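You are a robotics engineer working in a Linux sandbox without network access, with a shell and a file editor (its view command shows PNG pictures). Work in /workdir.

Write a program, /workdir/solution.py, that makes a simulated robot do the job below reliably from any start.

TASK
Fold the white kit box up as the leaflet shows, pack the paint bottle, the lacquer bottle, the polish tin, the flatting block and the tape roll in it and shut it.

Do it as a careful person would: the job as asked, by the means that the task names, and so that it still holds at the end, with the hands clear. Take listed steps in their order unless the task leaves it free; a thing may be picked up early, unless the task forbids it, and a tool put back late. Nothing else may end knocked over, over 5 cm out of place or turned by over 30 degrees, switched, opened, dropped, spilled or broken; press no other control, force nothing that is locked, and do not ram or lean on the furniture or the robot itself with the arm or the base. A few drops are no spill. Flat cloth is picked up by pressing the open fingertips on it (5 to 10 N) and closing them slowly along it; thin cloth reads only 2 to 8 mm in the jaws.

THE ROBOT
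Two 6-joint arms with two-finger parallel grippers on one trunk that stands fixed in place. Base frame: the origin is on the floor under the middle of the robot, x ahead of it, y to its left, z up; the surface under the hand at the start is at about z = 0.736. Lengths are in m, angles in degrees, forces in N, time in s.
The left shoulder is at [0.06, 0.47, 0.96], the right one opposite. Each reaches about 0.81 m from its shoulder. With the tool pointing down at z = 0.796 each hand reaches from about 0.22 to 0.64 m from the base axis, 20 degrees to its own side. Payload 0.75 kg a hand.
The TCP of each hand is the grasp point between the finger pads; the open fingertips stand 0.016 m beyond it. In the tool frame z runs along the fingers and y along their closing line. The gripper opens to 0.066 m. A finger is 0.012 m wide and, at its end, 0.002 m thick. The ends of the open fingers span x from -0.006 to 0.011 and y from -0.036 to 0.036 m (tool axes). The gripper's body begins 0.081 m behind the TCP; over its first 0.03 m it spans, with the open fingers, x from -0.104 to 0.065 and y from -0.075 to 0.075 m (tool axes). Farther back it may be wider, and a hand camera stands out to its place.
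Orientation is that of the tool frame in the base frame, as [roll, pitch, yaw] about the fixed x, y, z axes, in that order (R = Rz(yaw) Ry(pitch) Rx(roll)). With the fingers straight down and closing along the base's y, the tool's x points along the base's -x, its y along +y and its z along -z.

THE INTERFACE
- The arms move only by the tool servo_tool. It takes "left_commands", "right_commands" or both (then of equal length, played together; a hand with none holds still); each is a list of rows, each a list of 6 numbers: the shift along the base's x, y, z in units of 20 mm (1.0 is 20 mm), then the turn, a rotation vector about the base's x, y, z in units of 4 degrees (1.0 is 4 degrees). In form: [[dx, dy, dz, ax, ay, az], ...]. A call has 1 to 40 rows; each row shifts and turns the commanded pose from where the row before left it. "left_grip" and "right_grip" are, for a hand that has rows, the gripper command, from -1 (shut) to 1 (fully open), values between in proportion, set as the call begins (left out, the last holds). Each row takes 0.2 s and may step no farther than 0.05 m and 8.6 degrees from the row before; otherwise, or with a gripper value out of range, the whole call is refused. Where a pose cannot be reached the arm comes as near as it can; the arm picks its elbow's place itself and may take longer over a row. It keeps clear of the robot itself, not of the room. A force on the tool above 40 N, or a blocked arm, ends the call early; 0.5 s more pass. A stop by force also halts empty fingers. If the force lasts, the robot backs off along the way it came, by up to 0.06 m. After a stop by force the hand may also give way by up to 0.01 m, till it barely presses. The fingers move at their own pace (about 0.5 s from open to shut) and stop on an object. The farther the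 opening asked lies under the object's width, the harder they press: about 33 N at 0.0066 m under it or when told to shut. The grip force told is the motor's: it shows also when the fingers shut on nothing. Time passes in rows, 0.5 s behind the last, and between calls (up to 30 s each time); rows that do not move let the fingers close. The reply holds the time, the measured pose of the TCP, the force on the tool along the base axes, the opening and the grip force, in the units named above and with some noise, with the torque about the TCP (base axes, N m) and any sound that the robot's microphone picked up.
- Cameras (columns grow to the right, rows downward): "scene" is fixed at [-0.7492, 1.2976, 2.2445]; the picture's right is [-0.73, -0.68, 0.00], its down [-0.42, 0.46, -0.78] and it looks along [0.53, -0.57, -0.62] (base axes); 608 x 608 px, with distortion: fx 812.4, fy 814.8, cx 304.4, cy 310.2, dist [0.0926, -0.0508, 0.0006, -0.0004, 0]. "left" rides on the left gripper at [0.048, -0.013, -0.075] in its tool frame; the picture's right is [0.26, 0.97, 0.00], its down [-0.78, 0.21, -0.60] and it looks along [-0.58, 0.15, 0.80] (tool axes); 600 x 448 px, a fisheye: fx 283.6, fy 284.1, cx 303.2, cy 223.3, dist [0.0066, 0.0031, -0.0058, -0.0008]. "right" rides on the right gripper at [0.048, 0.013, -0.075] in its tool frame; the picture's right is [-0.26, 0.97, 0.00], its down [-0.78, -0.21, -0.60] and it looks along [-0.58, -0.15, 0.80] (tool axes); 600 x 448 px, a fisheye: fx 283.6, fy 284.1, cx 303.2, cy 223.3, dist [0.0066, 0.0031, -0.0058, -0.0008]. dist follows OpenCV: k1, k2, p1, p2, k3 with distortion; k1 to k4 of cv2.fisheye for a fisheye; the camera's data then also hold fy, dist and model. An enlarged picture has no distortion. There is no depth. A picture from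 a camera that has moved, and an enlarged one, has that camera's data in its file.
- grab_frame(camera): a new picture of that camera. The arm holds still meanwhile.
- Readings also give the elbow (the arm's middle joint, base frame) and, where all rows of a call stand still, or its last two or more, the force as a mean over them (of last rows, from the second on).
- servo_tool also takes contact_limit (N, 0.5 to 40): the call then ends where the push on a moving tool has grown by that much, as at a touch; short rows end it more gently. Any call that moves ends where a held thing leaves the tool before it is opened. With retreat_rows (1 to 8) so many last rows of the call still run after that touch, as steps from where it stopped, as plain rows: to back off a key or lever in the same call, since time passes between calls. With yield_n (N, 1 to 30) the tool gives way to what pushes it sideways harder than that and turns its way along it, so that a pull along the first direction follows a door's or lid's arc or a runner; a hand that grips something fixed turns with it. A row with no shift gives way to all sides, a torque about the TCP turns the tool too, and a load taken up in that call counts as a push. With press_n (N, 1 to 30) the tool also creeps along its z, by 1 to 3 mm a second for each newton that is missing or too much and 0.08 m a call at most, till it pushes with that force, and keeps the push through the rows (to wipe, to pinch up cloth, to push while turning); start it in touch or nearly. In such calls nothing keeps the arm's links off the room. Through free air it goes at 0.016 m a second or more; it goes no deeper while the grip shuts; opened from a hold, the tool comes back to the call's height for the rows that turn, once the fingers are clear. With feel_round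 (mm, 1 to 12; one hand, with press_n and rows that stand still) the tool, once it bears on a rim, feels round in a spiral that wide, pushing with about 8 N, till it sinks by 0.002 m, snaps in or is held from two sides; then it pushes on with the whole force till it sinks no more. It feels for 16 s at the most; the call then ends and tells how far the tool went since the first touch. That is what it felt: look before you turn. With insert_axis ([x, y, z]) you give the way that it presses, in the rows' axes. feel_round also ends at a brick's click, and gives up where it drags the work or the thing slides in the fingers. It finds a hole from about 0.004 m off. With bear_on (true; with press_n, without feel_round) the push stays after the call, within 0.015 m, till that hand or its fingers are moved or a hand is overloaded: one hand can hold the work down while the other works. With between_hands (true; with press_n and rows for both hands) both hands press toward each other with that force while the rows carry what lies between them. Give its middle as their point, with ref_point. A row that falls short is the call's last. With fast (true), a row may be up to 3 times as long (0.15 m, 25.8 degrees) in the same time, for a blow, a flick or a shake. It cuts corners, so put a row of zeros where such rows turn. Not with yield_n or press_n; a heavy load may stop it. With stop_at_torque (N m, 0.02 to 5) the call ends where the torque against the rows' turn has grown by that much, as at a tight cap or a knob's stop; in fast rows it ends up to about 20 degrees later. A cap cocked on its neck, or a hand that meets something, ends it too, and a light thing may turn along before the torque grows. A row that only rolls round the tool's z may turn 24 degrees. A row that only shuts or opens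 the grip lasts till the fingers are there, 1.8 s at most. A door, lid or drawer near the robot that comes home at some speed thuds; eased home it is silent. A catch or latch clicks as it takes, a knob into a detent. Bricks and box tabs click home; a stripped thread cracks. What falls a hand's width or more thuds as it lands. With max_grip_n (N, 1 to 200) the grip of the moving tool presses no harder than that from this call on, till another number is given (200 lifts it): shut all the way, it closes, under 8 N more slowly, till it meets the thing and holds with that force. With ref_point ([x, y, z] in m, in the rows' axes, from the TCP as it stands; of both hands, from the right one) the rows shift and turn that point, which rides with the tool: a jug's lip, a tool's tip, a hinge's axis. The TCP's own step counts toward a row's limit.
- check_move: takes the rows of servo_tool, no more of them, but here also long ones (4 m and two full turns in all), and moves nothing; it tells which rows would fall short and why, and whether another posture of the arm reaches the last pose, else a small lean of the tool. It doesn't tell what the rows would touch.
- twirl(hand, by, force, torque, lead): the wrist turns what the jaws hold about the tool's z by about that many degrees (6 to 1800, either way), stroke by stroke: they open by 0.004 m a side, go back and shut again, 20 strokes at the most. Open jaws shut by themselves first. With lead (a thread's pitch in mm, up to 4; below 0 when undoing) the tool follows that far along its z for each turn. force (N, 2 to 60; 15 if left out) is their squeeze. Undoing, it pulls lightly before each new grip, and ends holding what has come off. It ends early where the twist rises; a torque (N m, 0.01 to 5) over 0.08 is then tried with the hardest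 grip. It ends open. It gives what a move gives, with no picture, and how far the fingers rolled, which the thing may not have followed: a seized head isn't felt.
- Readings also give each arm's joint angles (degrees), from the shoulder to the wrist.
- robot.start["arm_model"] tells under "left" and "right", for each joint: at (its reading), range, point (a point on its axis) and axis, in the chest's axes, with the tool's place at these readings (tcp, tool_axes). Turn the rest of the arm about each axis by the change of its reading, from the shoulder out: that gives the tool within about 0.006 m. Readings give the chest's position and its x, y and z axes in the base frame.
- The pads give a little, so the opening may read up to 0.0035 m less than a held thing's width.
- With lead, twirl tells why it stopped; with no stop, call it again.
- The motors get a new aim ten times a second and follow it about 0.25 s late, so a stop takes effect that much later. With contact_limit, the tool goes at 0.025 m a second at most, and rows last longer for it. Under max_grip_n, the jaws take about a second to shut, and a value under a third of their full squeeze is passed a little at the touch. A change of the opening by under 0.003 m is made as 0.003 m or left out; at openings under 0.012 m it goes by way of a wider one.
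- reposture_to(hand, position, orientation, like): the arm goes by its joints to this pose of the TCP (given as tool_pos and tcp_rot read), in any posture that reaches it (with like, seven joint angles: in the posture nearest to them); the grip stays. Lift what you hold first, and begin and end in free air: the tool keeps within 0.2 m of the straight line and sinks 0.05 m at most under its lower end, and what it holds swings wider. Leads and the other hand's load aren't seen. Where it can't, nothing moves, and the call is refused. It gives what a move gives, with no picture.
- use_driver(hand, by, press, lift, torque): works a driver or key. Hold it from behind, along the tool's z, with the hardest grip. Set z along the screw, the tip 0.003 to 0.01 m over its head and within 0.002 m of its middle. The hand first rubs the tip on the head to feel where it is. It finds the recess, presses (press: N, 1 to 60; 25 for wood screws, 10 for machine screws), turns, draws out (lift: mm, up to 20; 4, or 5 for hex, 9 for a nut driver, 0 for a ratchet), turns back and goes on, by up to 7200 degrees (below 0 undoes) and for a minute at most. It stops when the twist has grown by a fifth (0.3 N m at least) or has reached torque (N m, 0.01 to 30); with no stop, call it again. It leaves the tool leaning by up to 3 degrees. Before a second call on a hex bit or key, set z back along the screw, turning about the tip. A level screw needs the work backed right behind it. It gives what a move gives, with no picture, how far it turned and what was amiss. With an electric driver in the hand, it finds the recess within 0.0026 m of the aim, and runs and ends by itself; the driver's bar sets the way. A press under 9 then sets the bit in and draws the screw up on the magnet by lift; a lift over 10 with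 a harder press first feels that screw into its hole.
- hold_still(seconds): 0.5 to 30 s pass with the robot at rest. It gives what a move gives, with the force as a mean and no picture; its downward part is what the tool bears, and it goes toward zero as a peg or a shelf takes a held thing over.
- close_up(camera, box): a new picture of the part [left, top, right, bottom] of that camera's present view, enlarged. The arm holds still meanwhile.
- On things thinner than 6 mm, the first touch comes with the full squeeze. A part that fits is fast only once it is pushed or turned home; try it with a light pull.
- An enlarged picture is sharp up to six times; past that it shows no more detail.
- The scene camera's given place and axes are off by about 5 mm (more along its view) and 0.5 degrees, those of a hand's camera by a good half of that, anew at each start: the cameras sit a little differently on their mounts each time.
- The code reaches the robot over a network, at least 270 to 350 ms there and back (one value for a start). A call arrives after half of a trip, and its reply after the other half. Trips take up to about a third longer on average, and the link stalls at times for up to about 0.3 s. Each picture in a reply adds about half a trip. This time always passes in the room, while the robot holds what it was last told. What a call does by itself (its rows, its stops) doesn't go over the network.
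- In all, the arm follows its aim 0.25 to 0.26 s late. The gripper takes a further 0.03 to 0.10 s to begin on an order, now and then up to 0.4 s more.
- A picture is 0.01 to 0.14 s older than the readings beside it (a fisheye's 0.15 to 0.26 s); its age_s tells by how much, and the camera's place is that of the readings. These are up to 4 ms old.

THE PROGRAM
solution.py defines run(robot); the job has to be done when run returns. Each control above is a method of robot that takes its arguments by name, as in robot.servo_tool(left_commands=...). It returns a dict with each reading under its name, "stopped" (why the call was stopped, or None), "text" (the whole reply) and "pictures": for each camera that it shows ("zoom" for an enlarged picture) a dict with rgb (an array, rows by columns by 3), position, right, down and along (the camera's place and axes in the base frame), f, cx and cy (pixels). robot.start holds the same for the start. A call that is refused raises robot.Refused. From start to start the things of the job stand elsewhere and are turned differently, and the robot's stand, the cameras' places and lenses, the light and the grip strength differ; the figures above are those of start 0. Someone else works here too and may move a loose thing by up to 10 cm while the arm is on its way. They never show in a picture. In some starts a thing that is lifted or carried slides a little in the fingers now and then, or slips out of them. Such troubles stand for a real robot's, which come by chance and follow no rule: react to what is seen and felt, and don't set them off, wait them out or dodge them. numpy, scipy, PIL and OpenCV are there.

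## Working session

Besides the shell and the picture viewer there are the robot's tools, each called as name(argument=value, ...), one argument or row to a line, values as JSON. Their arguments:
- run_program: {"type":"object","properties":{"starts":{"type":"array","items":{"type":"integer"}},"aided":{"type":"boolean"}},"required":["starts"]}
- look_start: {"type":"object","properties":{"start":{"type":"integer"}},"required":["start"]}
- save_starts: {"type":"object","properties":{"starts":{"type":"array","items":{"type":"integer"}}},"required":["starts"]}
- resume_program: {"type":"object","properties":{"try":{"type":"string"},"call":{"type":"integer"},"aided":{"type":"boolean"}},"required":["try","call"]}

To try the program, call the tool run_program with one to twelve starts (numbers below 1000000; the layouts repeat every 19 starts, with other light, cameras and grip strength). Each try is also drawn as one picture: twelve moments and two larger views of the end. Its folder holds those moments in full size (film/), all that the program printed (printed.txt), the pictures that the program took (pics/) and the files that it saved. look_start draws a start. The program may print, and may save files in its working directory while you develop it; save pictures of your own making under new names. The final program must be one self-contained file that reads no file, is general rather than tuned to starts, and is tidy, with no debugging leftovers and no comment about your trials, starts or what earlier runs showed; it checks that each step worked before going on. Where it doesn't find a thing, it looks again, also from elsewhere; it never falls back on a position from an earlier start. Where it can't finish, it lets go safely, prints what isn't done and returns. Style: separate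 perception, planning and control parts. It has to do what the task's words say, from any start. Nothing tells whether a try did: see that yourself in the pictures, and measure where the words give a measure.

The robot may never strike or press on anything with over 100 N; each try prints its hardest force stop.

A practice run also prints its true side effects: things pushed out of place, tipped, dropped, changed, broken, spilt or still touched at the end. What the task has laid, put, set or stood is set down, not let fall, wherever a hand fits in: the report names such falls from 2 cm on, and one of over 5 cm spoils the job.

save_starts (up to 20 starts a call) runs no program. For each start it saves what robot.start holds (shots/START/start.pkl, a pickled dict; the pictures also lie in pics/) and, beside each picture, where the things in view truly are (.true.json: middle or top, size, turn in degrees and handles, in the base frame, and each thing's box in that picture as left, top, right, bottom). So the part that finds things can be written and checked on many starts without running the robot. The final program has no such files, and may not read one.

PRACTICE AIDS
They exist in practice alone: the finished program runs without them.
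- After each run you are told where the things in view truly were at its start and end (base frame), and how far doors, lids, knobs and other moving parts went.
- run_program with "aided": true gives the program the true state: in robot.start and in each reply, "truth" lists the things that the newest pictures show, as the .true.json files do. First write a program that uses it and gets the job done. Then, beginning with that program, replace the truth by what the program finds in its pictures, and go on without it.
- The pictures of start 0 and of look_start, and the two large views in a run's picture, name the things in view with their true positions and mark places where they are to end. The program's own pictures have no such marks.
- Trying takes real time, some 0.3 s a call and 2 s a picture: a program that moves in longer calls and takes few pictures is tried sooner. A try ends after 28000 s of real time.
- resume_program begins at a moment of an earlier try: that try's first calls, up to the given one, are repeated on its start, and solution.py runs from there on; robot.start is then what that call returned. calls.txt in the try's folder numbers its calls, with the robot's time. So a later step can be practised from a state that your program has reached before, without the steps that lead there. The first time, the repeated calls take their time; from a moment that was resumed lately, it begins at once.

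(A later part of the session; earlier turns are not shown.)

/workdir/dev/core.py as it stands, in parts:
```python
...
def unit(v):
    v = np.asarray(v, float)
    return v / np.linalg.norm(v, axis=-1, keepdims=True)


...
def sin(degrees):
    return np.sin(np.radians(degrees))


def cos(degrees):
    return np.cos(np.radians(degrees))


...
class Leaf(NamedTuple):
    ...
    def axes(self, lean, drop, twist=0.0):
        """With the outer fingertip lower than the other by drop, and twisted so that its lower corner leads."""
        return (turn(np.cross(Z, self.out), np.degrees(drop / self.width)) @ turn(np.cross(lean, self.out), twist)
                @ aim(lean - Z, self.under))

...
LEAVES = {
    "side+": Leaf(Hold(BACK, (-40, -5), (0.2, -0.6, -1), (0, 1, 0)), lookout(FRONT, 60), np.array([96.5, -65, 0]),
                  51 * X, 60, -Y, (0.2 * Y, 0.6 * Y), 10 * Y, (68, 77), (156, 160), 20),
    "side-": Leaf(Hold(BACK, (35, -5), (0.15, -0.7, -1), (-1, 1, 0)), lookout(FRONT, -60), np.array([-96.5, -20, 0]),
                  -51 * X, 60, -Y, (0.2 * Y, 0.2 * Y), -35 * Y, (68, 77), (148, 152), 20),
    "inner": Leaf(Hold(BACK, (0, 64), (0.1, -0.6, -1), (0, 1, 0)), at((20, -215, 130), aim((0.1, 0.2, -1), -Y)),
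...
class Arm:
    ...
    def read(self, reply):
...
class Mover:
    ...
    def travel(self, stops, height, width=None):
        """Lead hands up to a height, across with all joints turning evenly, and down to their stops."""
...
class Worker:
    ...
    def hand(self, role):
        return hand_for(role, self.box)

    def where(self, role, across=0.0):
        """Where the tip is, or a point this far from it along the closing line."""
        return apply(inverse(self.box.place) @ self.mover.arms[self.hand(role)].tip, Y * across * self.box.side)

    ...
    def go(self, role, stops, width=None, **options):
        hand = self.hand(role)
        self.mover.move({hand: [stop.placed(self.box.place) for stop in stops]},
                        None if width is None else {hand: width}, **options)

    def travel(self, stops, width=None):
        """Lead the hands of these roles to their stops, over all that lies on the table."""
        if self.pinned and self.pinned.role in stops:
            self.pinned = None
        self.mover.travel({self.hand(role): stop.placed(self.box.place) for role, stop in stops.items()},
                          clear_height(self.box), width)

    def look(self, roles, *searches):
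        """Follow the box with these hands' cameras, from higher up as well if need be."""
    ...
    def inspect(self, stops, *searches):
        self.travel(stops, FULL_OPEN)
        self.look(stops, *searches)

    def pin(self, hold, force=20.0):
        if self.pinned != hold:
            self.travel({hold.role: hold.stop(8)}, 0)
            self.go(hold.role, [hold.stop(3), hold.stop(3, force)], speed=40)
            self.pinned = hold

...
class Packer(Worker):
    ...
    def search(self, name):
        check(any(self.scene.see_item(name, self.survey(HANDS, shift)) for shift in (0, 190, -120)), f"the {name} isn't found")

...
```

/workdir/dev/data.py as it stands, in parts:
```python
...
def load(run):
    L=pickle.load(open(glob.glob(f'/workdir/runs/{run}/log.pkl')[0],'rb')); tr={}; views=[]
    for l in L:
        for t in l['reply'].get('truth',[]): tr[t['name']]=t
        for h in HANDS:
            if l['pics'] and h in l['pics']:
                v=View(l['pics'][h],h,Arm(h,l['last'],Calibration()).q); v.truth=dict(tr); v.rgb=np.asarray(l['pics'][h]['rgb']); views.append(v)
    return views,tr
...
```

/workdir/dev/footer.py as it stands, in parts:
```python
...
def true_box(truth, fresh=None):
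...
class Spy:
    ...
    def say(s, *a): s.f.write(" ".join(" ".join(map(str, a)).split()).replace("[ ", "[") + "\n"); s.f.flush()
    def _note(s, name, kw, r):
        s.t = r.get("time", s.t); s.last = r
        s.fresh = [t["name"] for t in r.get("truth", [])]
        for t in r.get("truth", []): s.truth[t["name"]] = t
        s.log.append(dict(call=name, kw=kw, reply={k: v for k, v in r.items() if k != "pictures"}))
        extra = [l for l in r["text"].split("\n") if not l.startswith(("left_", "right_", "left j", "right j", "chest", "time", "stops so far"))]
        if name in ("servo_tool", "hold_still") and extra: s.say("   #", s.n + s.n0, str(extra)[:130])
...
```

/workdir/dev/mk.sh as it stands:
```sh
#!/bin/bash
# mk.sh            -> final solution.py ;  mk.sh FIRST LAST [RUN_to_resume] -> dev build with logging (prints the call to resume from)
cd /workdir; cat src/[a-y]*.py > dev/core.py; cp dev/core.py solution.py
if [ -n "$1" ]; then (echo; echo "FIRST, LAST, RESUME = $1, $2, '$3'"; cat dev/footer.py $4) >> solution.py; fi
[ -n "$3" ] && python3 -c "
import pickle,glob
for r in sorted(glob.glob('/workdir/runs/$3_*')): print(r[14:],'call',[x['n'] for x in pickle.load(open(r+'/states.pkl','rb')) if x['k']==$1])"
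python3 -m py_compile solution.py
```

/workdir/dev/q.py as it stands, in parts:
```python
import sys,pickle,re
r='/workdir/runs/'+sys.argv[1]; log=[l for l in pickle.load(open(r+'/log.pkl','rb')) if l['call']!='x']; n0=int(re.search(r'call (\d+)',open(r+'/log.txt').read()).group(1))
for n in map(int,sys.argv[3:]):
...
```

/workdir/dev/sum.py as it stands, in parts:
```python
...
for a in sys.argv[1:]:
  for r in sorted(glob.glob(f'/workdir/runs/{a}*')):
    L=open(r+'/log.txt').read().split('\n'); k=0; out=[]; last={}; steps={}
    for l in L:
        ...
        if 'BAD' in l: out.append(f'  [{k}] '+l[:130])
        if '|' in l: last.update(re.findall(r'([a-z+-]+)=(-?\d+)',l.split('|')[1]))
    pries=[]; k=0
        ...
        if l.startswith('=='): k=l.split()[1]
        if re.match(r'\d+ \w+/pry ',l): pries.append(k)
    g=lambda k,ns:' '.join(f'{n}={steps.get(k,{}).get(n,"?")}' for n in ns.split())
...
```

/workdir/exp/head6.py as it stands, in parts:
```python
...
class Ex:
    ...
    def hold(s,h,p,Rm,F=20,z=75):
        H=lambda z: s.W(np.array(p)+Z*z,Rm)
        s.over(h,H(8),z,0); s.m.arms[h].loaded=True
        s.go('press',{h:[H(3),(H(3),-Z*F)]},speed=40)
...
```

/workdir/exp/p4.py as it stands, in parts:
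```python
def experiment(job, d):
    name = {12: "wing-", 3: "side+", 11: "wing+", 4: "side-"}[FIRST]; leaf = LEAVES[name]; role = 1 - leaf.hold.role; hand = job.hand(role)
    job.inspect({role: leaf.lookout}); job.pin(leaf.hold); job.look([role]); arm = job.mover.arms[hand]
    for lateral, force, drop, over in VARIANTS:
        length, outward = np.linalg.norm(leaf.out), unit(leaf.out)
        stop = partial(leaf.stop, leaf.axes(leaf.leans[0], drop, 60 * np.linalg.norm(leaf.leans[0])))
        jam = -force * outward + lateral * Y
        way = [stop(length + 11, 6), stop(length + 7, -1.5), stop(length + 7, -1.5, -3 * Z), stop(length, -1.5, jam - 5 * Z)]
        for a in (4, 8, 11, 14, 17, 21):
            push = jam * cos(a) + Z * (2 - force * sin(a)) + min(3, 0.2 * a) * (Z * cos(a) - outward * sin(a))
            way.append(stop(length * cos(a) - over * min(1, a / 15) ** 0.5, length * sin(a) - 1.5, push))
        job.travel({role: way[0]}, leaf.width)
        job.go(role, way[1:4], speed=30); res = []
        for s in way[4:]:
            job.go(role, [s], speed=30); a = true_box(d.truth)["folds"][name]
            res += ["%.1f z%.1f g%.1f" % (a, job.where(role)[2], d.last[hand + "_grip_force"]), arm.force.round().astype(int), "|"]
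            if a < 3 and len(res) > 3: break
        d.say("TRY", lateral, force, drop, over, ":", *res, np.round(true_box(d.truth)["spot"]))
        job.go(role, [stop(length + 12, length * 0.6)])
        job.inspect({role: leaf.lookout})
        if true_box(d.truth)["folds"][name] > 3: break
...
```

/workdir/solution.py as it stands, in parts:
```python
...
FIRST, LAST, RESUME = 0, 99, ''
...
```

```bash
cd /workdir; cat > dev/pries.py <<'EOF'
"""pries.py RUN.. : per pry: tip error at the jam, then angle/grip force at each stop"""
import sys,glob,re,pickle,numpy as np
N=int(sys.argv.pop(1)[1:]) if sys.argv[1][0]=='-' else 2
NM={'3':'s+','4':'s-','11':'w+','12':'w-','13':'flap'}
for a in sys.argv[1:]:
  for r in sorted(glob.glob(f'/workdir/runs/{a}*')):
    L=[l for l in open(r+'/log.txt').read().split('\n') if not l.startswith('#')]; log=[l for l in pickle.load(open(r+'/log.pkl','rb')) if l['call']!='x']; n0=int(L[0].split('call ')[1].split()[0]) if L[0].startswith('==') else 0
    out={}; i=0
    while i<len(L):
        l=L[i]
        if l.startswith('=='): k=l.split()[1]
        if re.match(r'\d+ \w+/pry ',l) and k in NM:
            h={'l':'left','r':'right'}[l.split()[2][0]]; e=re.search(r'e\[(.*?)\]',l).group(1).replace(' ',','); s='e'+e; ang='0'
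            for j in range(5):
                if not re.match(r'\d+ \w+/pry ',L[i+j]): break
                m=re.search(' '+re.escape(NM[k])+r'=(-?\d+)',L[i+j].split('|')[-1]); ang=m.group(1) if m else ang
                g=log[int(L[i+j].split()[0])-n0]['reply'][h+'_grip_force']; s+=' %s/%.1f'%(ang,g)
                if j and g<1: break
            out.setdefault(k,[]).append(s)
            while re.match(r'\d+ \w+/pry ',L[i+1]): i+=1
        i+=1
    for k,v in out.items(): print(r[23:],NM[k],len(v),' | '.join(v[:N]))
EOF
python3 dev/pries.py -3 079_start33 079_start46 079_start39 079_start42 079_start48; python3 dev/pries.py -1 079_start32 079_start47
```

```text
33 s+ 6 e-3,-2,0 0/5.9 4/5.4 8/6.1 0/0.1 | e-2,-1,0 0/6.1 3/6.6 5/6.5 0/0.0 | e-2,-2,0 0/6.4 8/7.0 11/6.2 0/0.0
33 s- 5 e-13,2,9 0/0.0 0/0.1 | e15,-5,11 0/0.0 0/0.1 | e3,-4,0 0/5.5 0/0.1
33 w+ 11 e-2,1,0 0/6.2 7/6.7 10/7.0 0/0.1 | e-2,0,0 0/6.7 4/7.9 10/7.5 0/0.0 | e-2,2,0 0/6.3 6/6.9 12/7.1 0/0.0
33 w- 12 e12,1,34 0/0.1 0/0.1 | e-7,-1,36 0/0.1 0/0.1 | e10,1,47 0/0.1 0/0.0
46 s+ 4 e-2,-2,0 0/5.6 4/5.5 8/6.2 0/0.1 | e-2,-1,0 0/7.2 7/7.1 11/7.4 15/7.4 0/0.0 | e-1,0,0 0/6.3 6/6.6 11/7.7 3/0.1
46 s- 3 e3,-1,0 0/5.4 4/5.4 8/5.6 0/0.0 | e3,-1,0 0/5.7 2/6.2 1/0.1 | e3,-2,0 0/5.3 4/7.2 6/6.3 14/7.9 24/7.1
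46 w+ 11 e-2,2,0 0/5.8 4/5.6 8/6.9 0/0.0 | e-2,1,0 0/6.8 7/7.1 11/7.2 0/0.1 | e-1,1,0 0/6.5 7/6.5 11/7.8 0/0.1
46 w- 12 e13,4,25 0/0.1 0/0.0 | e14,7,26 0/0.0 0/0.2 | e16,4,20 0/0.0 0/0.1
39 s+ 2 e-3,-1,0 0/5.8 3/5.7 3/5.1 14/6.8 0/0.1 | e-3,-2,0 0/6.7 5/7.5 9/6.9 17/7.7 24/6.9
39 s- 1 e4,-4,-4 0/4.7 6/4.8 9/6.0 21/5.8 31/5.5
39 w+ 2 e-2,2,0 0/6.3 6/6.4 9/7.2 0/0.0 | e-3,1,0 0/7.1 6/7.5 10/7.9 18/7.9 5/0.1
39 w- 10 e2,0,0 0/4.7 0/7.2 6/7.1 14/6.9 0/0.0 | e2,2,0 0/7.0 0/7.9 5/7.7 10/8.2 0/0.1 | e2,2,-1 0/6.5 3/7.1 5/7.5 11/8.6 0/0.1
39 flap 2 e0,-2,0 0/5.0 2/6.7 5/6.8 11/7.3 13/0.0 | e-2,-2,-1 0/6.5 9/8.3 9/7.6 16/9.1 24/8.0
42 s+ 2 e-2,0,1 0/5.5 2/5.5 8/6.8 15/7.0 3/0.0 | e-2,1,0 0/6.9 10/6.2 15/7.7 24/7.3 32/6.6
42 s- 8 e3,-1,0 0/5.4 2/5.5 6/6.4 0/0.1 | e3,-2,0 0/5.8 3/5.7 6/6.3 0/0.0 | e3,0,0 0/3.8 3/7.1 6/6.8 0/0.0
48 s+ 3 e-2,1,0 0/5.2 3/5.4 7/5.9 14/6.4 0/0.0 | e-2,0,0 0/6.7 3/6.6 6/6.6 14/7.9 2/0.0 | e-2,2,0 0/5.6 9/6.7 14/6.8 24/6.9 33/6.9
48 s- 2 e2,-5,1 0/4.6 0/0.0 | e3,-4,0 0/6.0 7/6.1 11/6.7 21/6.7 32/5.4
48 w+ 3 e-3,1,-1 0/6.1 7/6.1 11/7.2 0/0.0 | e-4,2,0 0/6.9 6/6.8 10/6.8 18/7.2 2/0.0 | e-3,0,0 0/5.9 10/5.7 15/7.4 26/7.0 36/5.9
48 w- 1 e2,3,-2 0/4.6 3/6.8 7/7.3 16/7.1 24/6.8
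48 flap 1 e-1,-2,0 0/4.9 4/7.2 7/7.3 14/8.5 24/8.5
32 s+ 1 e-1,-1,0 0/6.0 3/6.4 8/7.6 14/7.2 22/6.8
32 s- 1 e3,-4,-3 0/5.8 6/5.4 9/5.7 16/5.9 25/5.3
32 w+ 1 e-2,2,-1 0/6.4 4/6.3 8/6.3 14/6.4 20/6.4
32 w- 1 e3,4,-4 0/5.5 7/6.8 11/7.1 18/7.3 27/7.6
32 flap 1 e-2,-2,0 0/4.5 4/7.4 4/6.8 13/8.2 20/7.7
47 s+ 1 e-2,-2,0 0/6.3 5/6.3 11/6.7 21/6.6 6/0.1
47 s- 1 e3,-5,-4 0/5.3 6/4.9 11/5.8 20/6.3 29/5.9
47 w+ 2 e-1,2,-1 0/5.3 4/6.0 8/6.5 0/0.0
47 w- 1 e2,3,-3 0/6.0 6/6.6 9/7.1 17/6.7 27/6.9
47 flap 1 e-1,-3,-1 0/5.6 2/6.7 5/7.2 14/8.5 23/8.4
```

```bash
cd /workdir && cat > exp/p5.py <<'EOF'
def experiment(job, d):
    name = {12: "wing-", 3: "side+", 11: "wing+", 4: "side-"}[FIRST]; leaf = LEAVES[name]; role = 1 - leaf.hold.role; hand = job.hand(role)
    job.inspect({role: leaf.lookout}); job.pin(leaf.hold); job.look([role]); arm = job.mover.arms[hand]
    for press, force, drop, twist in VARIANTS:
        length, outward = np.linalg.norm(leaf.out), unit(leaf.out)
        stop = partial(leaf.stop, leaf.axes(leaf.leans[0], drop, twist))
        jam = -force * outward; res = []
        def note():
            a = true_box(d.truth)["folds"][name]
            res.extend(["%.1f x%.1f z%.1f g%.1f" % (a, *job.where(role)[::2], d.last[hand + "_grip_force"]), arm.force.round().astype(int), "|"]); return a
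        job.travel({role: stop(length + 11, 6)}, leaf.width)
        job.go(role, [stop(length + 7, -1.5), stop(length + 7, -1.5, -3 * Z), stop(length, -1.5, jam - 5 * Z)], speed=30); note()
        job.go(role, [stop(length, -1.5, jam - press * Z)], speed=30, rest=3); note()
        job.go(role, [stop(length, -1.5, jam - 2 * Z)], speed=30); note()
        for a in (4, 7, 10, 13, 17, 21, 26):
            push = jam * cos(a) + Z * (2 - force * sin(a)) + min(3, 0.2 * a) * (Z * cos(a) - outward * sin(a))
            job.go(role, [stop(length * cos(a) - 8 * min(1, a / 15) ** 0.5, length * sin(a) - 1.5, push)], speed=30); note()
            if d.last[hand + "_grip_force"] < 1: break
        d.say("TRY", press, force, drop, twist, ":", *res, np.round(true_box(d.truth)["spot"]))
        job.go(role, [stop(length + 12, length * 0.6)])
        job.inspect({role: leaf.lookout})
        if true_box(d.truth)["folds"][name] > 1: break
VARIANTS = [(5, 8, 6.5, 12), (15, 8, 6.5, 12), (24, 8, 6.5, 12), (24, 8, 4, 12), (24, 8, 14, 12), (24, 11, 6.5, 12)]
EOF
dev/mk.sh 3 3 079 exp/p5.py | grep -E "33|46"
```

```text
079_start33 call [122]
079_start46 call [70]
```

resume_program(
  try="079_start33",
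  call=122,
  aided=true,
)

```text
start 33: the program ran to its end; ended at 333 s after 57 calls; force stops 1, the hardest at 40 N; side effects: kit box is still touched; kit box right side is still touched; picture: runs/080_start33/film.png
truly, at the start (base frame, m): white kit box middle [0.466, -0.007, 0.747], turned 3.0 degrees; paint bottle middle [0.321, -0.262, 0.757], turned 102.0 degrees; white kit box inside top [0.466, -0.005, 0.749], turned 3.0 degrees; lacquer bottle middle [0.519, -0.316, 0.757], turned 152.0 degrees; polish tin middle [0.425, -0.308, 0.756], turned -71.0 degrees; flatting block middle [0.542, 0.494, 0.756], turned -17.0 degrees; tape roll middle [0.327, 0.301, 0.755], turned -45.0 degrees; white kit box left front ear middle [0.35, -0.125, 0.747], turned to -0.0 degrees (shut 90.0, open 0.0); white kit box left back ear middle [0.339, 0.099, 0.747], turned to 0.0 degrees (shut 90.0, open 0.0); white kit box left lid wing middle [0.344, 0.21, 0.747], turned to 0.0 degrees (shut 90.0, open 0.0); white kit box inner wall middle [0.475, -0.176, 0.747], turned to -0.0 degrees (shut 90.0, open 0.0); white kit box wall top middle [0.473, -0.148, 0.747], turned to -0.0 degrees (shut 90.0, open 0.0); white kit box front wall middle [0.472, -0.119, 0.747], turned to -0.0 degrees (shut 90.0, open 0.0); white kit box back wall middle [0.461, 0.105, 0.747], turned to -0.0 degrees (shut 90.0, open 0.0); white kit box lid middle [0.455, 0.212, 0.747], turned to 0.0 degrees (shut 90.0, open 0.0); white kit box left side middle [0.344, -0.013, 0.747], turned to 0.0 degrees (shut 90.0, open 0.0)
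truly, at the end (base frame, m): white kit box middle [0.388, -0.058, 0.747], turned -3.0 degrees; paint bottle middle [0.318, -0.351, 0.757], turned 102.0 degrees; white kit box inside top [0.388, -0.056, 0.749], turned -3.0 degrees; lacquer bottle middle [0.519, -0.316, 0.757], turned 152.0 degrees; polish tin middle [0.429, -0.37, 0.756], turned -72.0 degrees; flatting block middle [0.542, 0.494, 0.756], turned -17.0 degrees; tape roll middle [0.341, 0.403, 0.755], turned -45.0 degrees; white kit box right side middle [0.51, -0.064, 0.747], turned to 0.1 degrees (shut 90.0, open 0.0); white kit box right front ear middle [0.504, -0.177, 0.747], turned to 0.0 degrees (shut 90.0, open 0.0); white kit box left side middle [0.266, -0.052, 0.747], turned to 0.0 degrees (shut 90.0, open 0.0); white kit box back wall middle [0.393, 0.054, 0.747], turned to 0.0 degrees (shut 90.0, open 0.0); white kit box front wall middle [0.382, -0.17, 0.747], turned to 0.0 degrees (shut 90.0, open 0.0); white kit box left back ear middle [0.272, 0.06, 0.747], turned to 0.0 degrees (shut 90.0, open 0.0); white kit box left front ear middle [0.26, -0.164, 0.747], turned to 0.0 degrees (shut 90.0, open 0.0); white kit box wall top middle [0.381, -0.199, 0.747], turned to 0.1 degrees (shut 90.0, open 0.0); white kit box right back ear middle [0.515, 0.047, 0.747], turned to 0.0 degrees (shut 90.0, open 0.0)
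truly, parts that move: white kit box left front ear turns from 90 (shut) to 0 (open) degrees: -0 at the start, -0 to -0 on the way, 0 at the end; white kit box left back ear turns from 90 (shut) to 0 (open) degrees: 0 at the start, 0 to 0 on the way, 0 at the end; white kit box left lid wing turns from 90 (shut) to 0 (open) degrees: 0 at the start, 0 to 0 on the way, 0 at the end; white kit box inner wall turns from 90 (shut) to 0 (open) degrees: -0 at the start, -0 to -0 on the way, -0 at the end; white kit box wall top turns from 90 (shut) to 0 (open) degrees: -0 at the start, -0 to 0.1 on the way, 0.1 at the end; white kit box front wall turns from 90 (shut) to 0 (open) degrees: -0 at the start, -0 to -0 on the way, 0 at the end; white kit box back wall turns from 90 (shut) to 0 (open) degrees: -0 at the start, -0 to -0 on the way, 0 at the end; white kit box lid turns from 90 (shut) to 0 (open) degrees: 0 at the start, 0 to 0 on the way, 0 at the end
experiment stopped in row 4 (right hand): the force on the tool passed its limit at 40 N (the readings are from after the stop); the commanded pose is now the measured one
FAILED 3 experiment
```

```bash
cd /workdir && grep -E "TRY|Error|#" runs/080_start33/log.txt
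```

```text
TRY 5 8 6.5 12 : 0.0 x117.4 z2.7 g4.6 [27 11 -1] | 0.0 x117.2 z2.7 g4.8 [27 11 -1] | 2.2 x117.7 z4.7 g2.2 [-4 -9 -3] | 6.0 x116.3 z8.1 g5.6 [29 10 -6] | 8.1 x115.6 z9.9 g5.2 [26 9 -6] | 11.3 x114.1 z13.0 g6.1 [29 9 -6] | 13.6 x113.1 z15.1 g5.6 [29 10 -6] | 0.2 x95.5 z15.2 g0.0 [16 11 -5] | [391. -56. -1.]
TRY 15 8 6.5 12 : 0.2 x119.7 z2.8 g4.7 [27 10 -1] | 0.1 x119.6 z2.5 g4.5 [8 -1 16] | 0.5 x119.9 z3.0 g2.6 [1 -6 -4] | 7.7 x118.6 z9.2 g4.9 [28 10 -5] | 10.4 x117.6 z11.6 g5.7 [29 10 -8] | 13.3 x116.3 z14.2 g5.6 [28 10 -7] | 0.1 x99.7 z15.3 g0.0 [14 10 -5] | [390. -57. -2.]
TRY 24 8 6.5 12 : 0.0 x118.7 z2.6 g5.1 [27 10 -2] | -0.0 x118.5 z2.0 g5.1 [10 0 23] | 2.8 x119.0 z4.8 g3.7 [-1 -8 -4] | 7.2 x118.0 z8.8 g5.7 [28 10 -4] | 10.3 x117.3 z11.3 g6.5 [28 9 -7] | 11.4 x117.1 z12.3 g5.4 [27 8 -7] | 0.1 x99.9 z14.8 g0.0 [14 10 -6] | [389. -57. -2.]
TRY 24 8 4 12 : 0.1 x118.7 z1.5 g5.2 [26 11 -3] | -0.0 x118.2 z0.9 g5.2 [19 7 21] | 2.4 x118.8 z3.1 g3.9 [11 0 -5] | 8.0 x118.1 z8.0 g4.5 [26 11 -7] | 10.4 x117.1 z10.3 g5.3 [21 5 -7] | 13.2 x116.5 z12.6 g5.6 [27 10 -6] | 0.1 x99.1 z12.8 g0.1 [13 10 -5] | [388. -58. -3.]
# 179 ['stopped in row 4 (right hand): the force on the tool passed its limit at 40 N (the readings are from after the stop); the comman
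```

```bash
cd /workdir; cat > exp/p5.py <<'EOF'
def experiment(job, d):
    name = {12: "wing-", 3: "side+", 11: "wing+", 4: "side-"}[FIRST]; leaf = LEAVES[name]; role = 1 - leaf.hold.role; hand = job.hand(role)
    job.inspect({role: leaf.lookout}); job.pin(leaf.hold._replace(point=(-40, -50))); job.look([role]); arm = job.mover.arms[hand]
    for y, lean, force, drop, twist in VARIANTS:
        leaf = leaf._replace(hinge=np.array([96.5 - 2 * (y < -83), y, 0]))
        length, outward = np.linalg.norm(leaf.out), unit(leaf.out)
        stop = partial(leaf.stop, leaf.axes(lean * Y, drop, twist))
        jam = -force * outward; res = []
        def note():
            f = true_box(d.truth)["folds"]
            res.extend(["%.1f/%.0f z%.0f g%.1f" % (f[name], f["front ear+"], job.where(role)[2], d.last[hand + "_grip_force"]), "F%.0f" % np.linalg.norm(arm.force), "|"])
        job.travel({role: stop(length + 11, 6)}, leaf.width)
        job.go(role, [stop(length + 7, -1.5), stop(length + 7, -1.5, -3 * Z), stop(length, -1.5, jam - 5 * Z)], speed=30); note()
        for a in (4, 7, 10, 13, 17, 21, 26, 33, 42):
            push = jam * cos(a) + Z * (2 - force * sin(a)) + min(3, 0.2 * a) * (Z * cos(a) - outward * sin(a))
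            ear = min(1.1 * a, 25); h = max(-83 - y, 0) * sin(ear)
            job.go(role, [stop(length * cos(a) - h * sin(a) - 8 * min(1, a / 15) ** 0.5, length * sin(a) + h * cos(a) - 1.5, push, shift=Y * max(-83 - y, 0) * (1 - cos(ear)))], speed=30); note()
            if d.last[hand + "_grip_force"] < 1: break
        d.say("TRY", y, lean, force, drop, twist, ":", *res, np.round(true_box(d.truth)["spot"]))
        job.go(role, [stop(length + 12, length * 0.8)])
        job.inspect({role: leaf.lookout})
        if true_box(d.truth)["folds"][name] > 1: break
VARIANTS = [(-65, 0.2, 8, 6.5, 4), (-65, 0.1, 8, 5, 4), (-65, 0.03, 8, 4, 1), (-65, 0.2, 8, 5, 30), (-116, 0.2, 8, 6.5, 12), (-116, 0.2, 8, 6.5, 12)]
EOF
dev/mk.sh 3 3 079 exp/p5.py >/dev/null
```

```text
(no output)
```

resume_program(
  try="079_start33",
  call=122,
  aided=true,
)

```text
start 33: the program ran to its end; ended at 299 s after 36 calls; force stops 0; side effects: kit box is still touched; picture: runs/081_start33/film.png
truly, at the start (base frame, m): white kit box middle [0.466, -0.007, 0.747], turned 3.0 degrees; paint bottle middle [0.321, -0.262, 0.757], turned 102.0 degrees; white kit box inside top [0.466, -0.005, 0.749], turned 3.0 degrees; lacquer bottle middle [0.519, -0.316, 0.757], turned 152.0 degrees; polish tin middle [0.425, -0.308, 0.756], turned -71.0 degrees; flatting block middle [0.542, 0.494, 0.756], turned -17.0 degrees; tape roll middle [0.327, 0.301, 0.755], turned -45.0 degrees; white kit box left front ear middle [0.35, -0.125, 0.747], turned to -0.0 degrees (shut 90.0, open 0.0); white kit box left back ear middle [0.339, 0.099, 0.747], turned to 0.0 degrees (shut 90.0, open 0.0); white kit box left lid wing middle [0.344, 0.21, 0.747], turned to 0.0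 degrees (shut 90.0, open 0.0); white kit box inner wall middle [0.475, -0.176, 0.747], turned to -0.0 degrees (shut 90.0, open 0.0); white kit box wall top middle [0.473, -0.148, 0.747], turned to -0.0 degrees (shut 90.0, open 0.0); white kit box front wall middle [0.472, -0.119, 0.747], turned to -0.0 degrees (shut 90.0, open 0.0); white kit box back wall middle [0.461, 0.105, 0.747], turned to -0.0 degrees (shut 90.0, open 0.0); white kit box lid middle [0.455, 0.212, 0.747], turned to 0.0 degrees (shut 90.0, open 0.0); white kit box left side middle [0.344, -0.013, 0.747], turned to 0.0 degrees (shut 90.0, open 0.0)
truly, at the end (base frame, m): white kit box middle [0.391, -0.056, 0.747], turned -1.0 degrees; paint bottle middle [0.318, -0.351, 0.757], turned 102.0 degrees; white kit box inside top [0.391, -0.054, 0.749], turned -1.0 degrees; lacquer bottle middle [0.519, -0.316, 0.757], turned 152.0 degrees; polish tin middle [0.429, -0.37, 0.756], turned -72.0 degrees; flatting block middle [0.542, 0.494, 0.756], turned -17.0 degrees; tape roll middle [0.341, 0.403, 0.755], turned -45.0 degrees; white kit box front wall middle [0.388, -0.168, 0.747], turned to 0.0 degrees (shut 90.0, open 0.0); white kit box left side middle [0.269, -0.054, 0.747], turned to 0.0 degrees (shut 90.0, open 0.0); white kit box left front ear middle [0.266, -0.166, 0.747], turned to 0.0 degrees (shut 90.0, open 0.0); white kit box wall top middle [0.388, -0.197, 0.747], turned to 0.1 degrees (shut 90.0, open 0.0); white kit box inner wall middle [0.387, -0.226, 0.747], turned to -0.0 degrees (shut 90.0, open 0.0); white kit box back wall middle [0.393, 0.056, 0.747], turned to 0.0 degrees (shut 90.0, open 0.0); white kit box right front ear middle [0.51, -0.171, 0.751], turned to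 0.0 degrees (shut 90.0, open 0.0); white kit box right side middle [0.513, -0.059, 0.751], turned to 8.4 degrees (shut 90.0, open 0.0); white kit box left back ear middle [0.271, 0.058, 0.747], turned to 0.0 degrees (shut 90.0, open 0.0)
truly, parts that move: white kit box left front ear turns from 90 (shut) to 0 (open) degrees: -0 at the start, -0 to -0 on the way, 0 at the end; white kit box left back ear turns from 90 (shut) to 0 (open) degrees: 0 at the start, 0 to 0 on the way, 0 at the end; white kit box left lid wing turns from 90 (shut) to 0 (open) degrees: 0 at the start, 0 to 0 on the way, 0 at the end; white kit box inner wall turns from 90 (shut) to 0 (open) degrees: -0 at the start, -0 to -0 on the way, -0 at the end; white kit box wall top turns from 90 (shut) to 0 (open) degrees: -0 at the start, -0 to 0.1 on the way, 0.1 at the end; white kit box front wall turns from 90 (shut) to 0 (open) degrees: -0 at the start, -0 to -0 on the way, 0 at the end; white kit box back wall turns from 90 (shut) to 0 (open) degrees: -0 at the start, -0 to -0 on the way, 0 at the end; white kit box lid turns from 90 (shut) to 0 (open) degrees: 0 at the start, 0 to 0 on the way, 0 at the end
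```

```bash
cd /workdir && grep -E "TRY|Error|#" runs/081_start33/log.txt; tail -4 runs/081_start33/log.txt
```

```text
TRY -65 0.2 8 6.5 4 : -0.0/0 z3 g5.6 F31 | 7.8/0 z9 g5.8 F32 | 10.0/0 z11 g6.2 F31 | 13.0/0 z14 g6.5 F32 | 0.1/0 z15 g0.2 F19 | [392. -55. -1.]
TRY -65 0.1 8 5 4 : 0.1/0 z1 g5.4 F31 | 8.6/0 z9 g5.6 F33 | 12.1/0 z12 g5.7 F32 | 0.2/0 z13 g0.1 F19 | [391. -56. -1.]
TRY -65 0.03 8 4 1 : 0.2/0 z1 g5.3 F21 | 8.3/0 z8 g5.9 F28 | 11.7/0 z11 g6.3 F34 | 15.3/0 z14 g6.3 F22 | 18.2/0 z16 g6.1 F31 | 23.4/0 z20 g5.4 F31 | 26.2/0 z23 g5.2 F28 | 8.4/0 z25 g0.0 F17 | [391. -56. -1.]
156 inspect/travel r[131 -56 48] e[1 1 1] F[0 1 -6] w60 |
157 inspect/travel r[61 -150 133] e[1 0 3] F[11 6 -1] w66 |
LOOK [36] ok fit [82] [390.8 -55.3 -1.1] d[-0.2 0.7 -0.1] 0.1s
== END t=298
```

```bash
cd /workdir && ls && wc -l src/*
```

```text
__pycache__
dev
exp
old
pics
runs
shots
solution.py
src
start0
  168 src/a_base.py
  137 src/b1_box.py
  183 src/b2_see.py
  135 src/b3_items.py
   68 src/b4_scene.py
  308 src/c1_fold.py
  134 src/c2_pack.py
  202 src/d_control.py
  456 src/e_job.py
 1791 total
```

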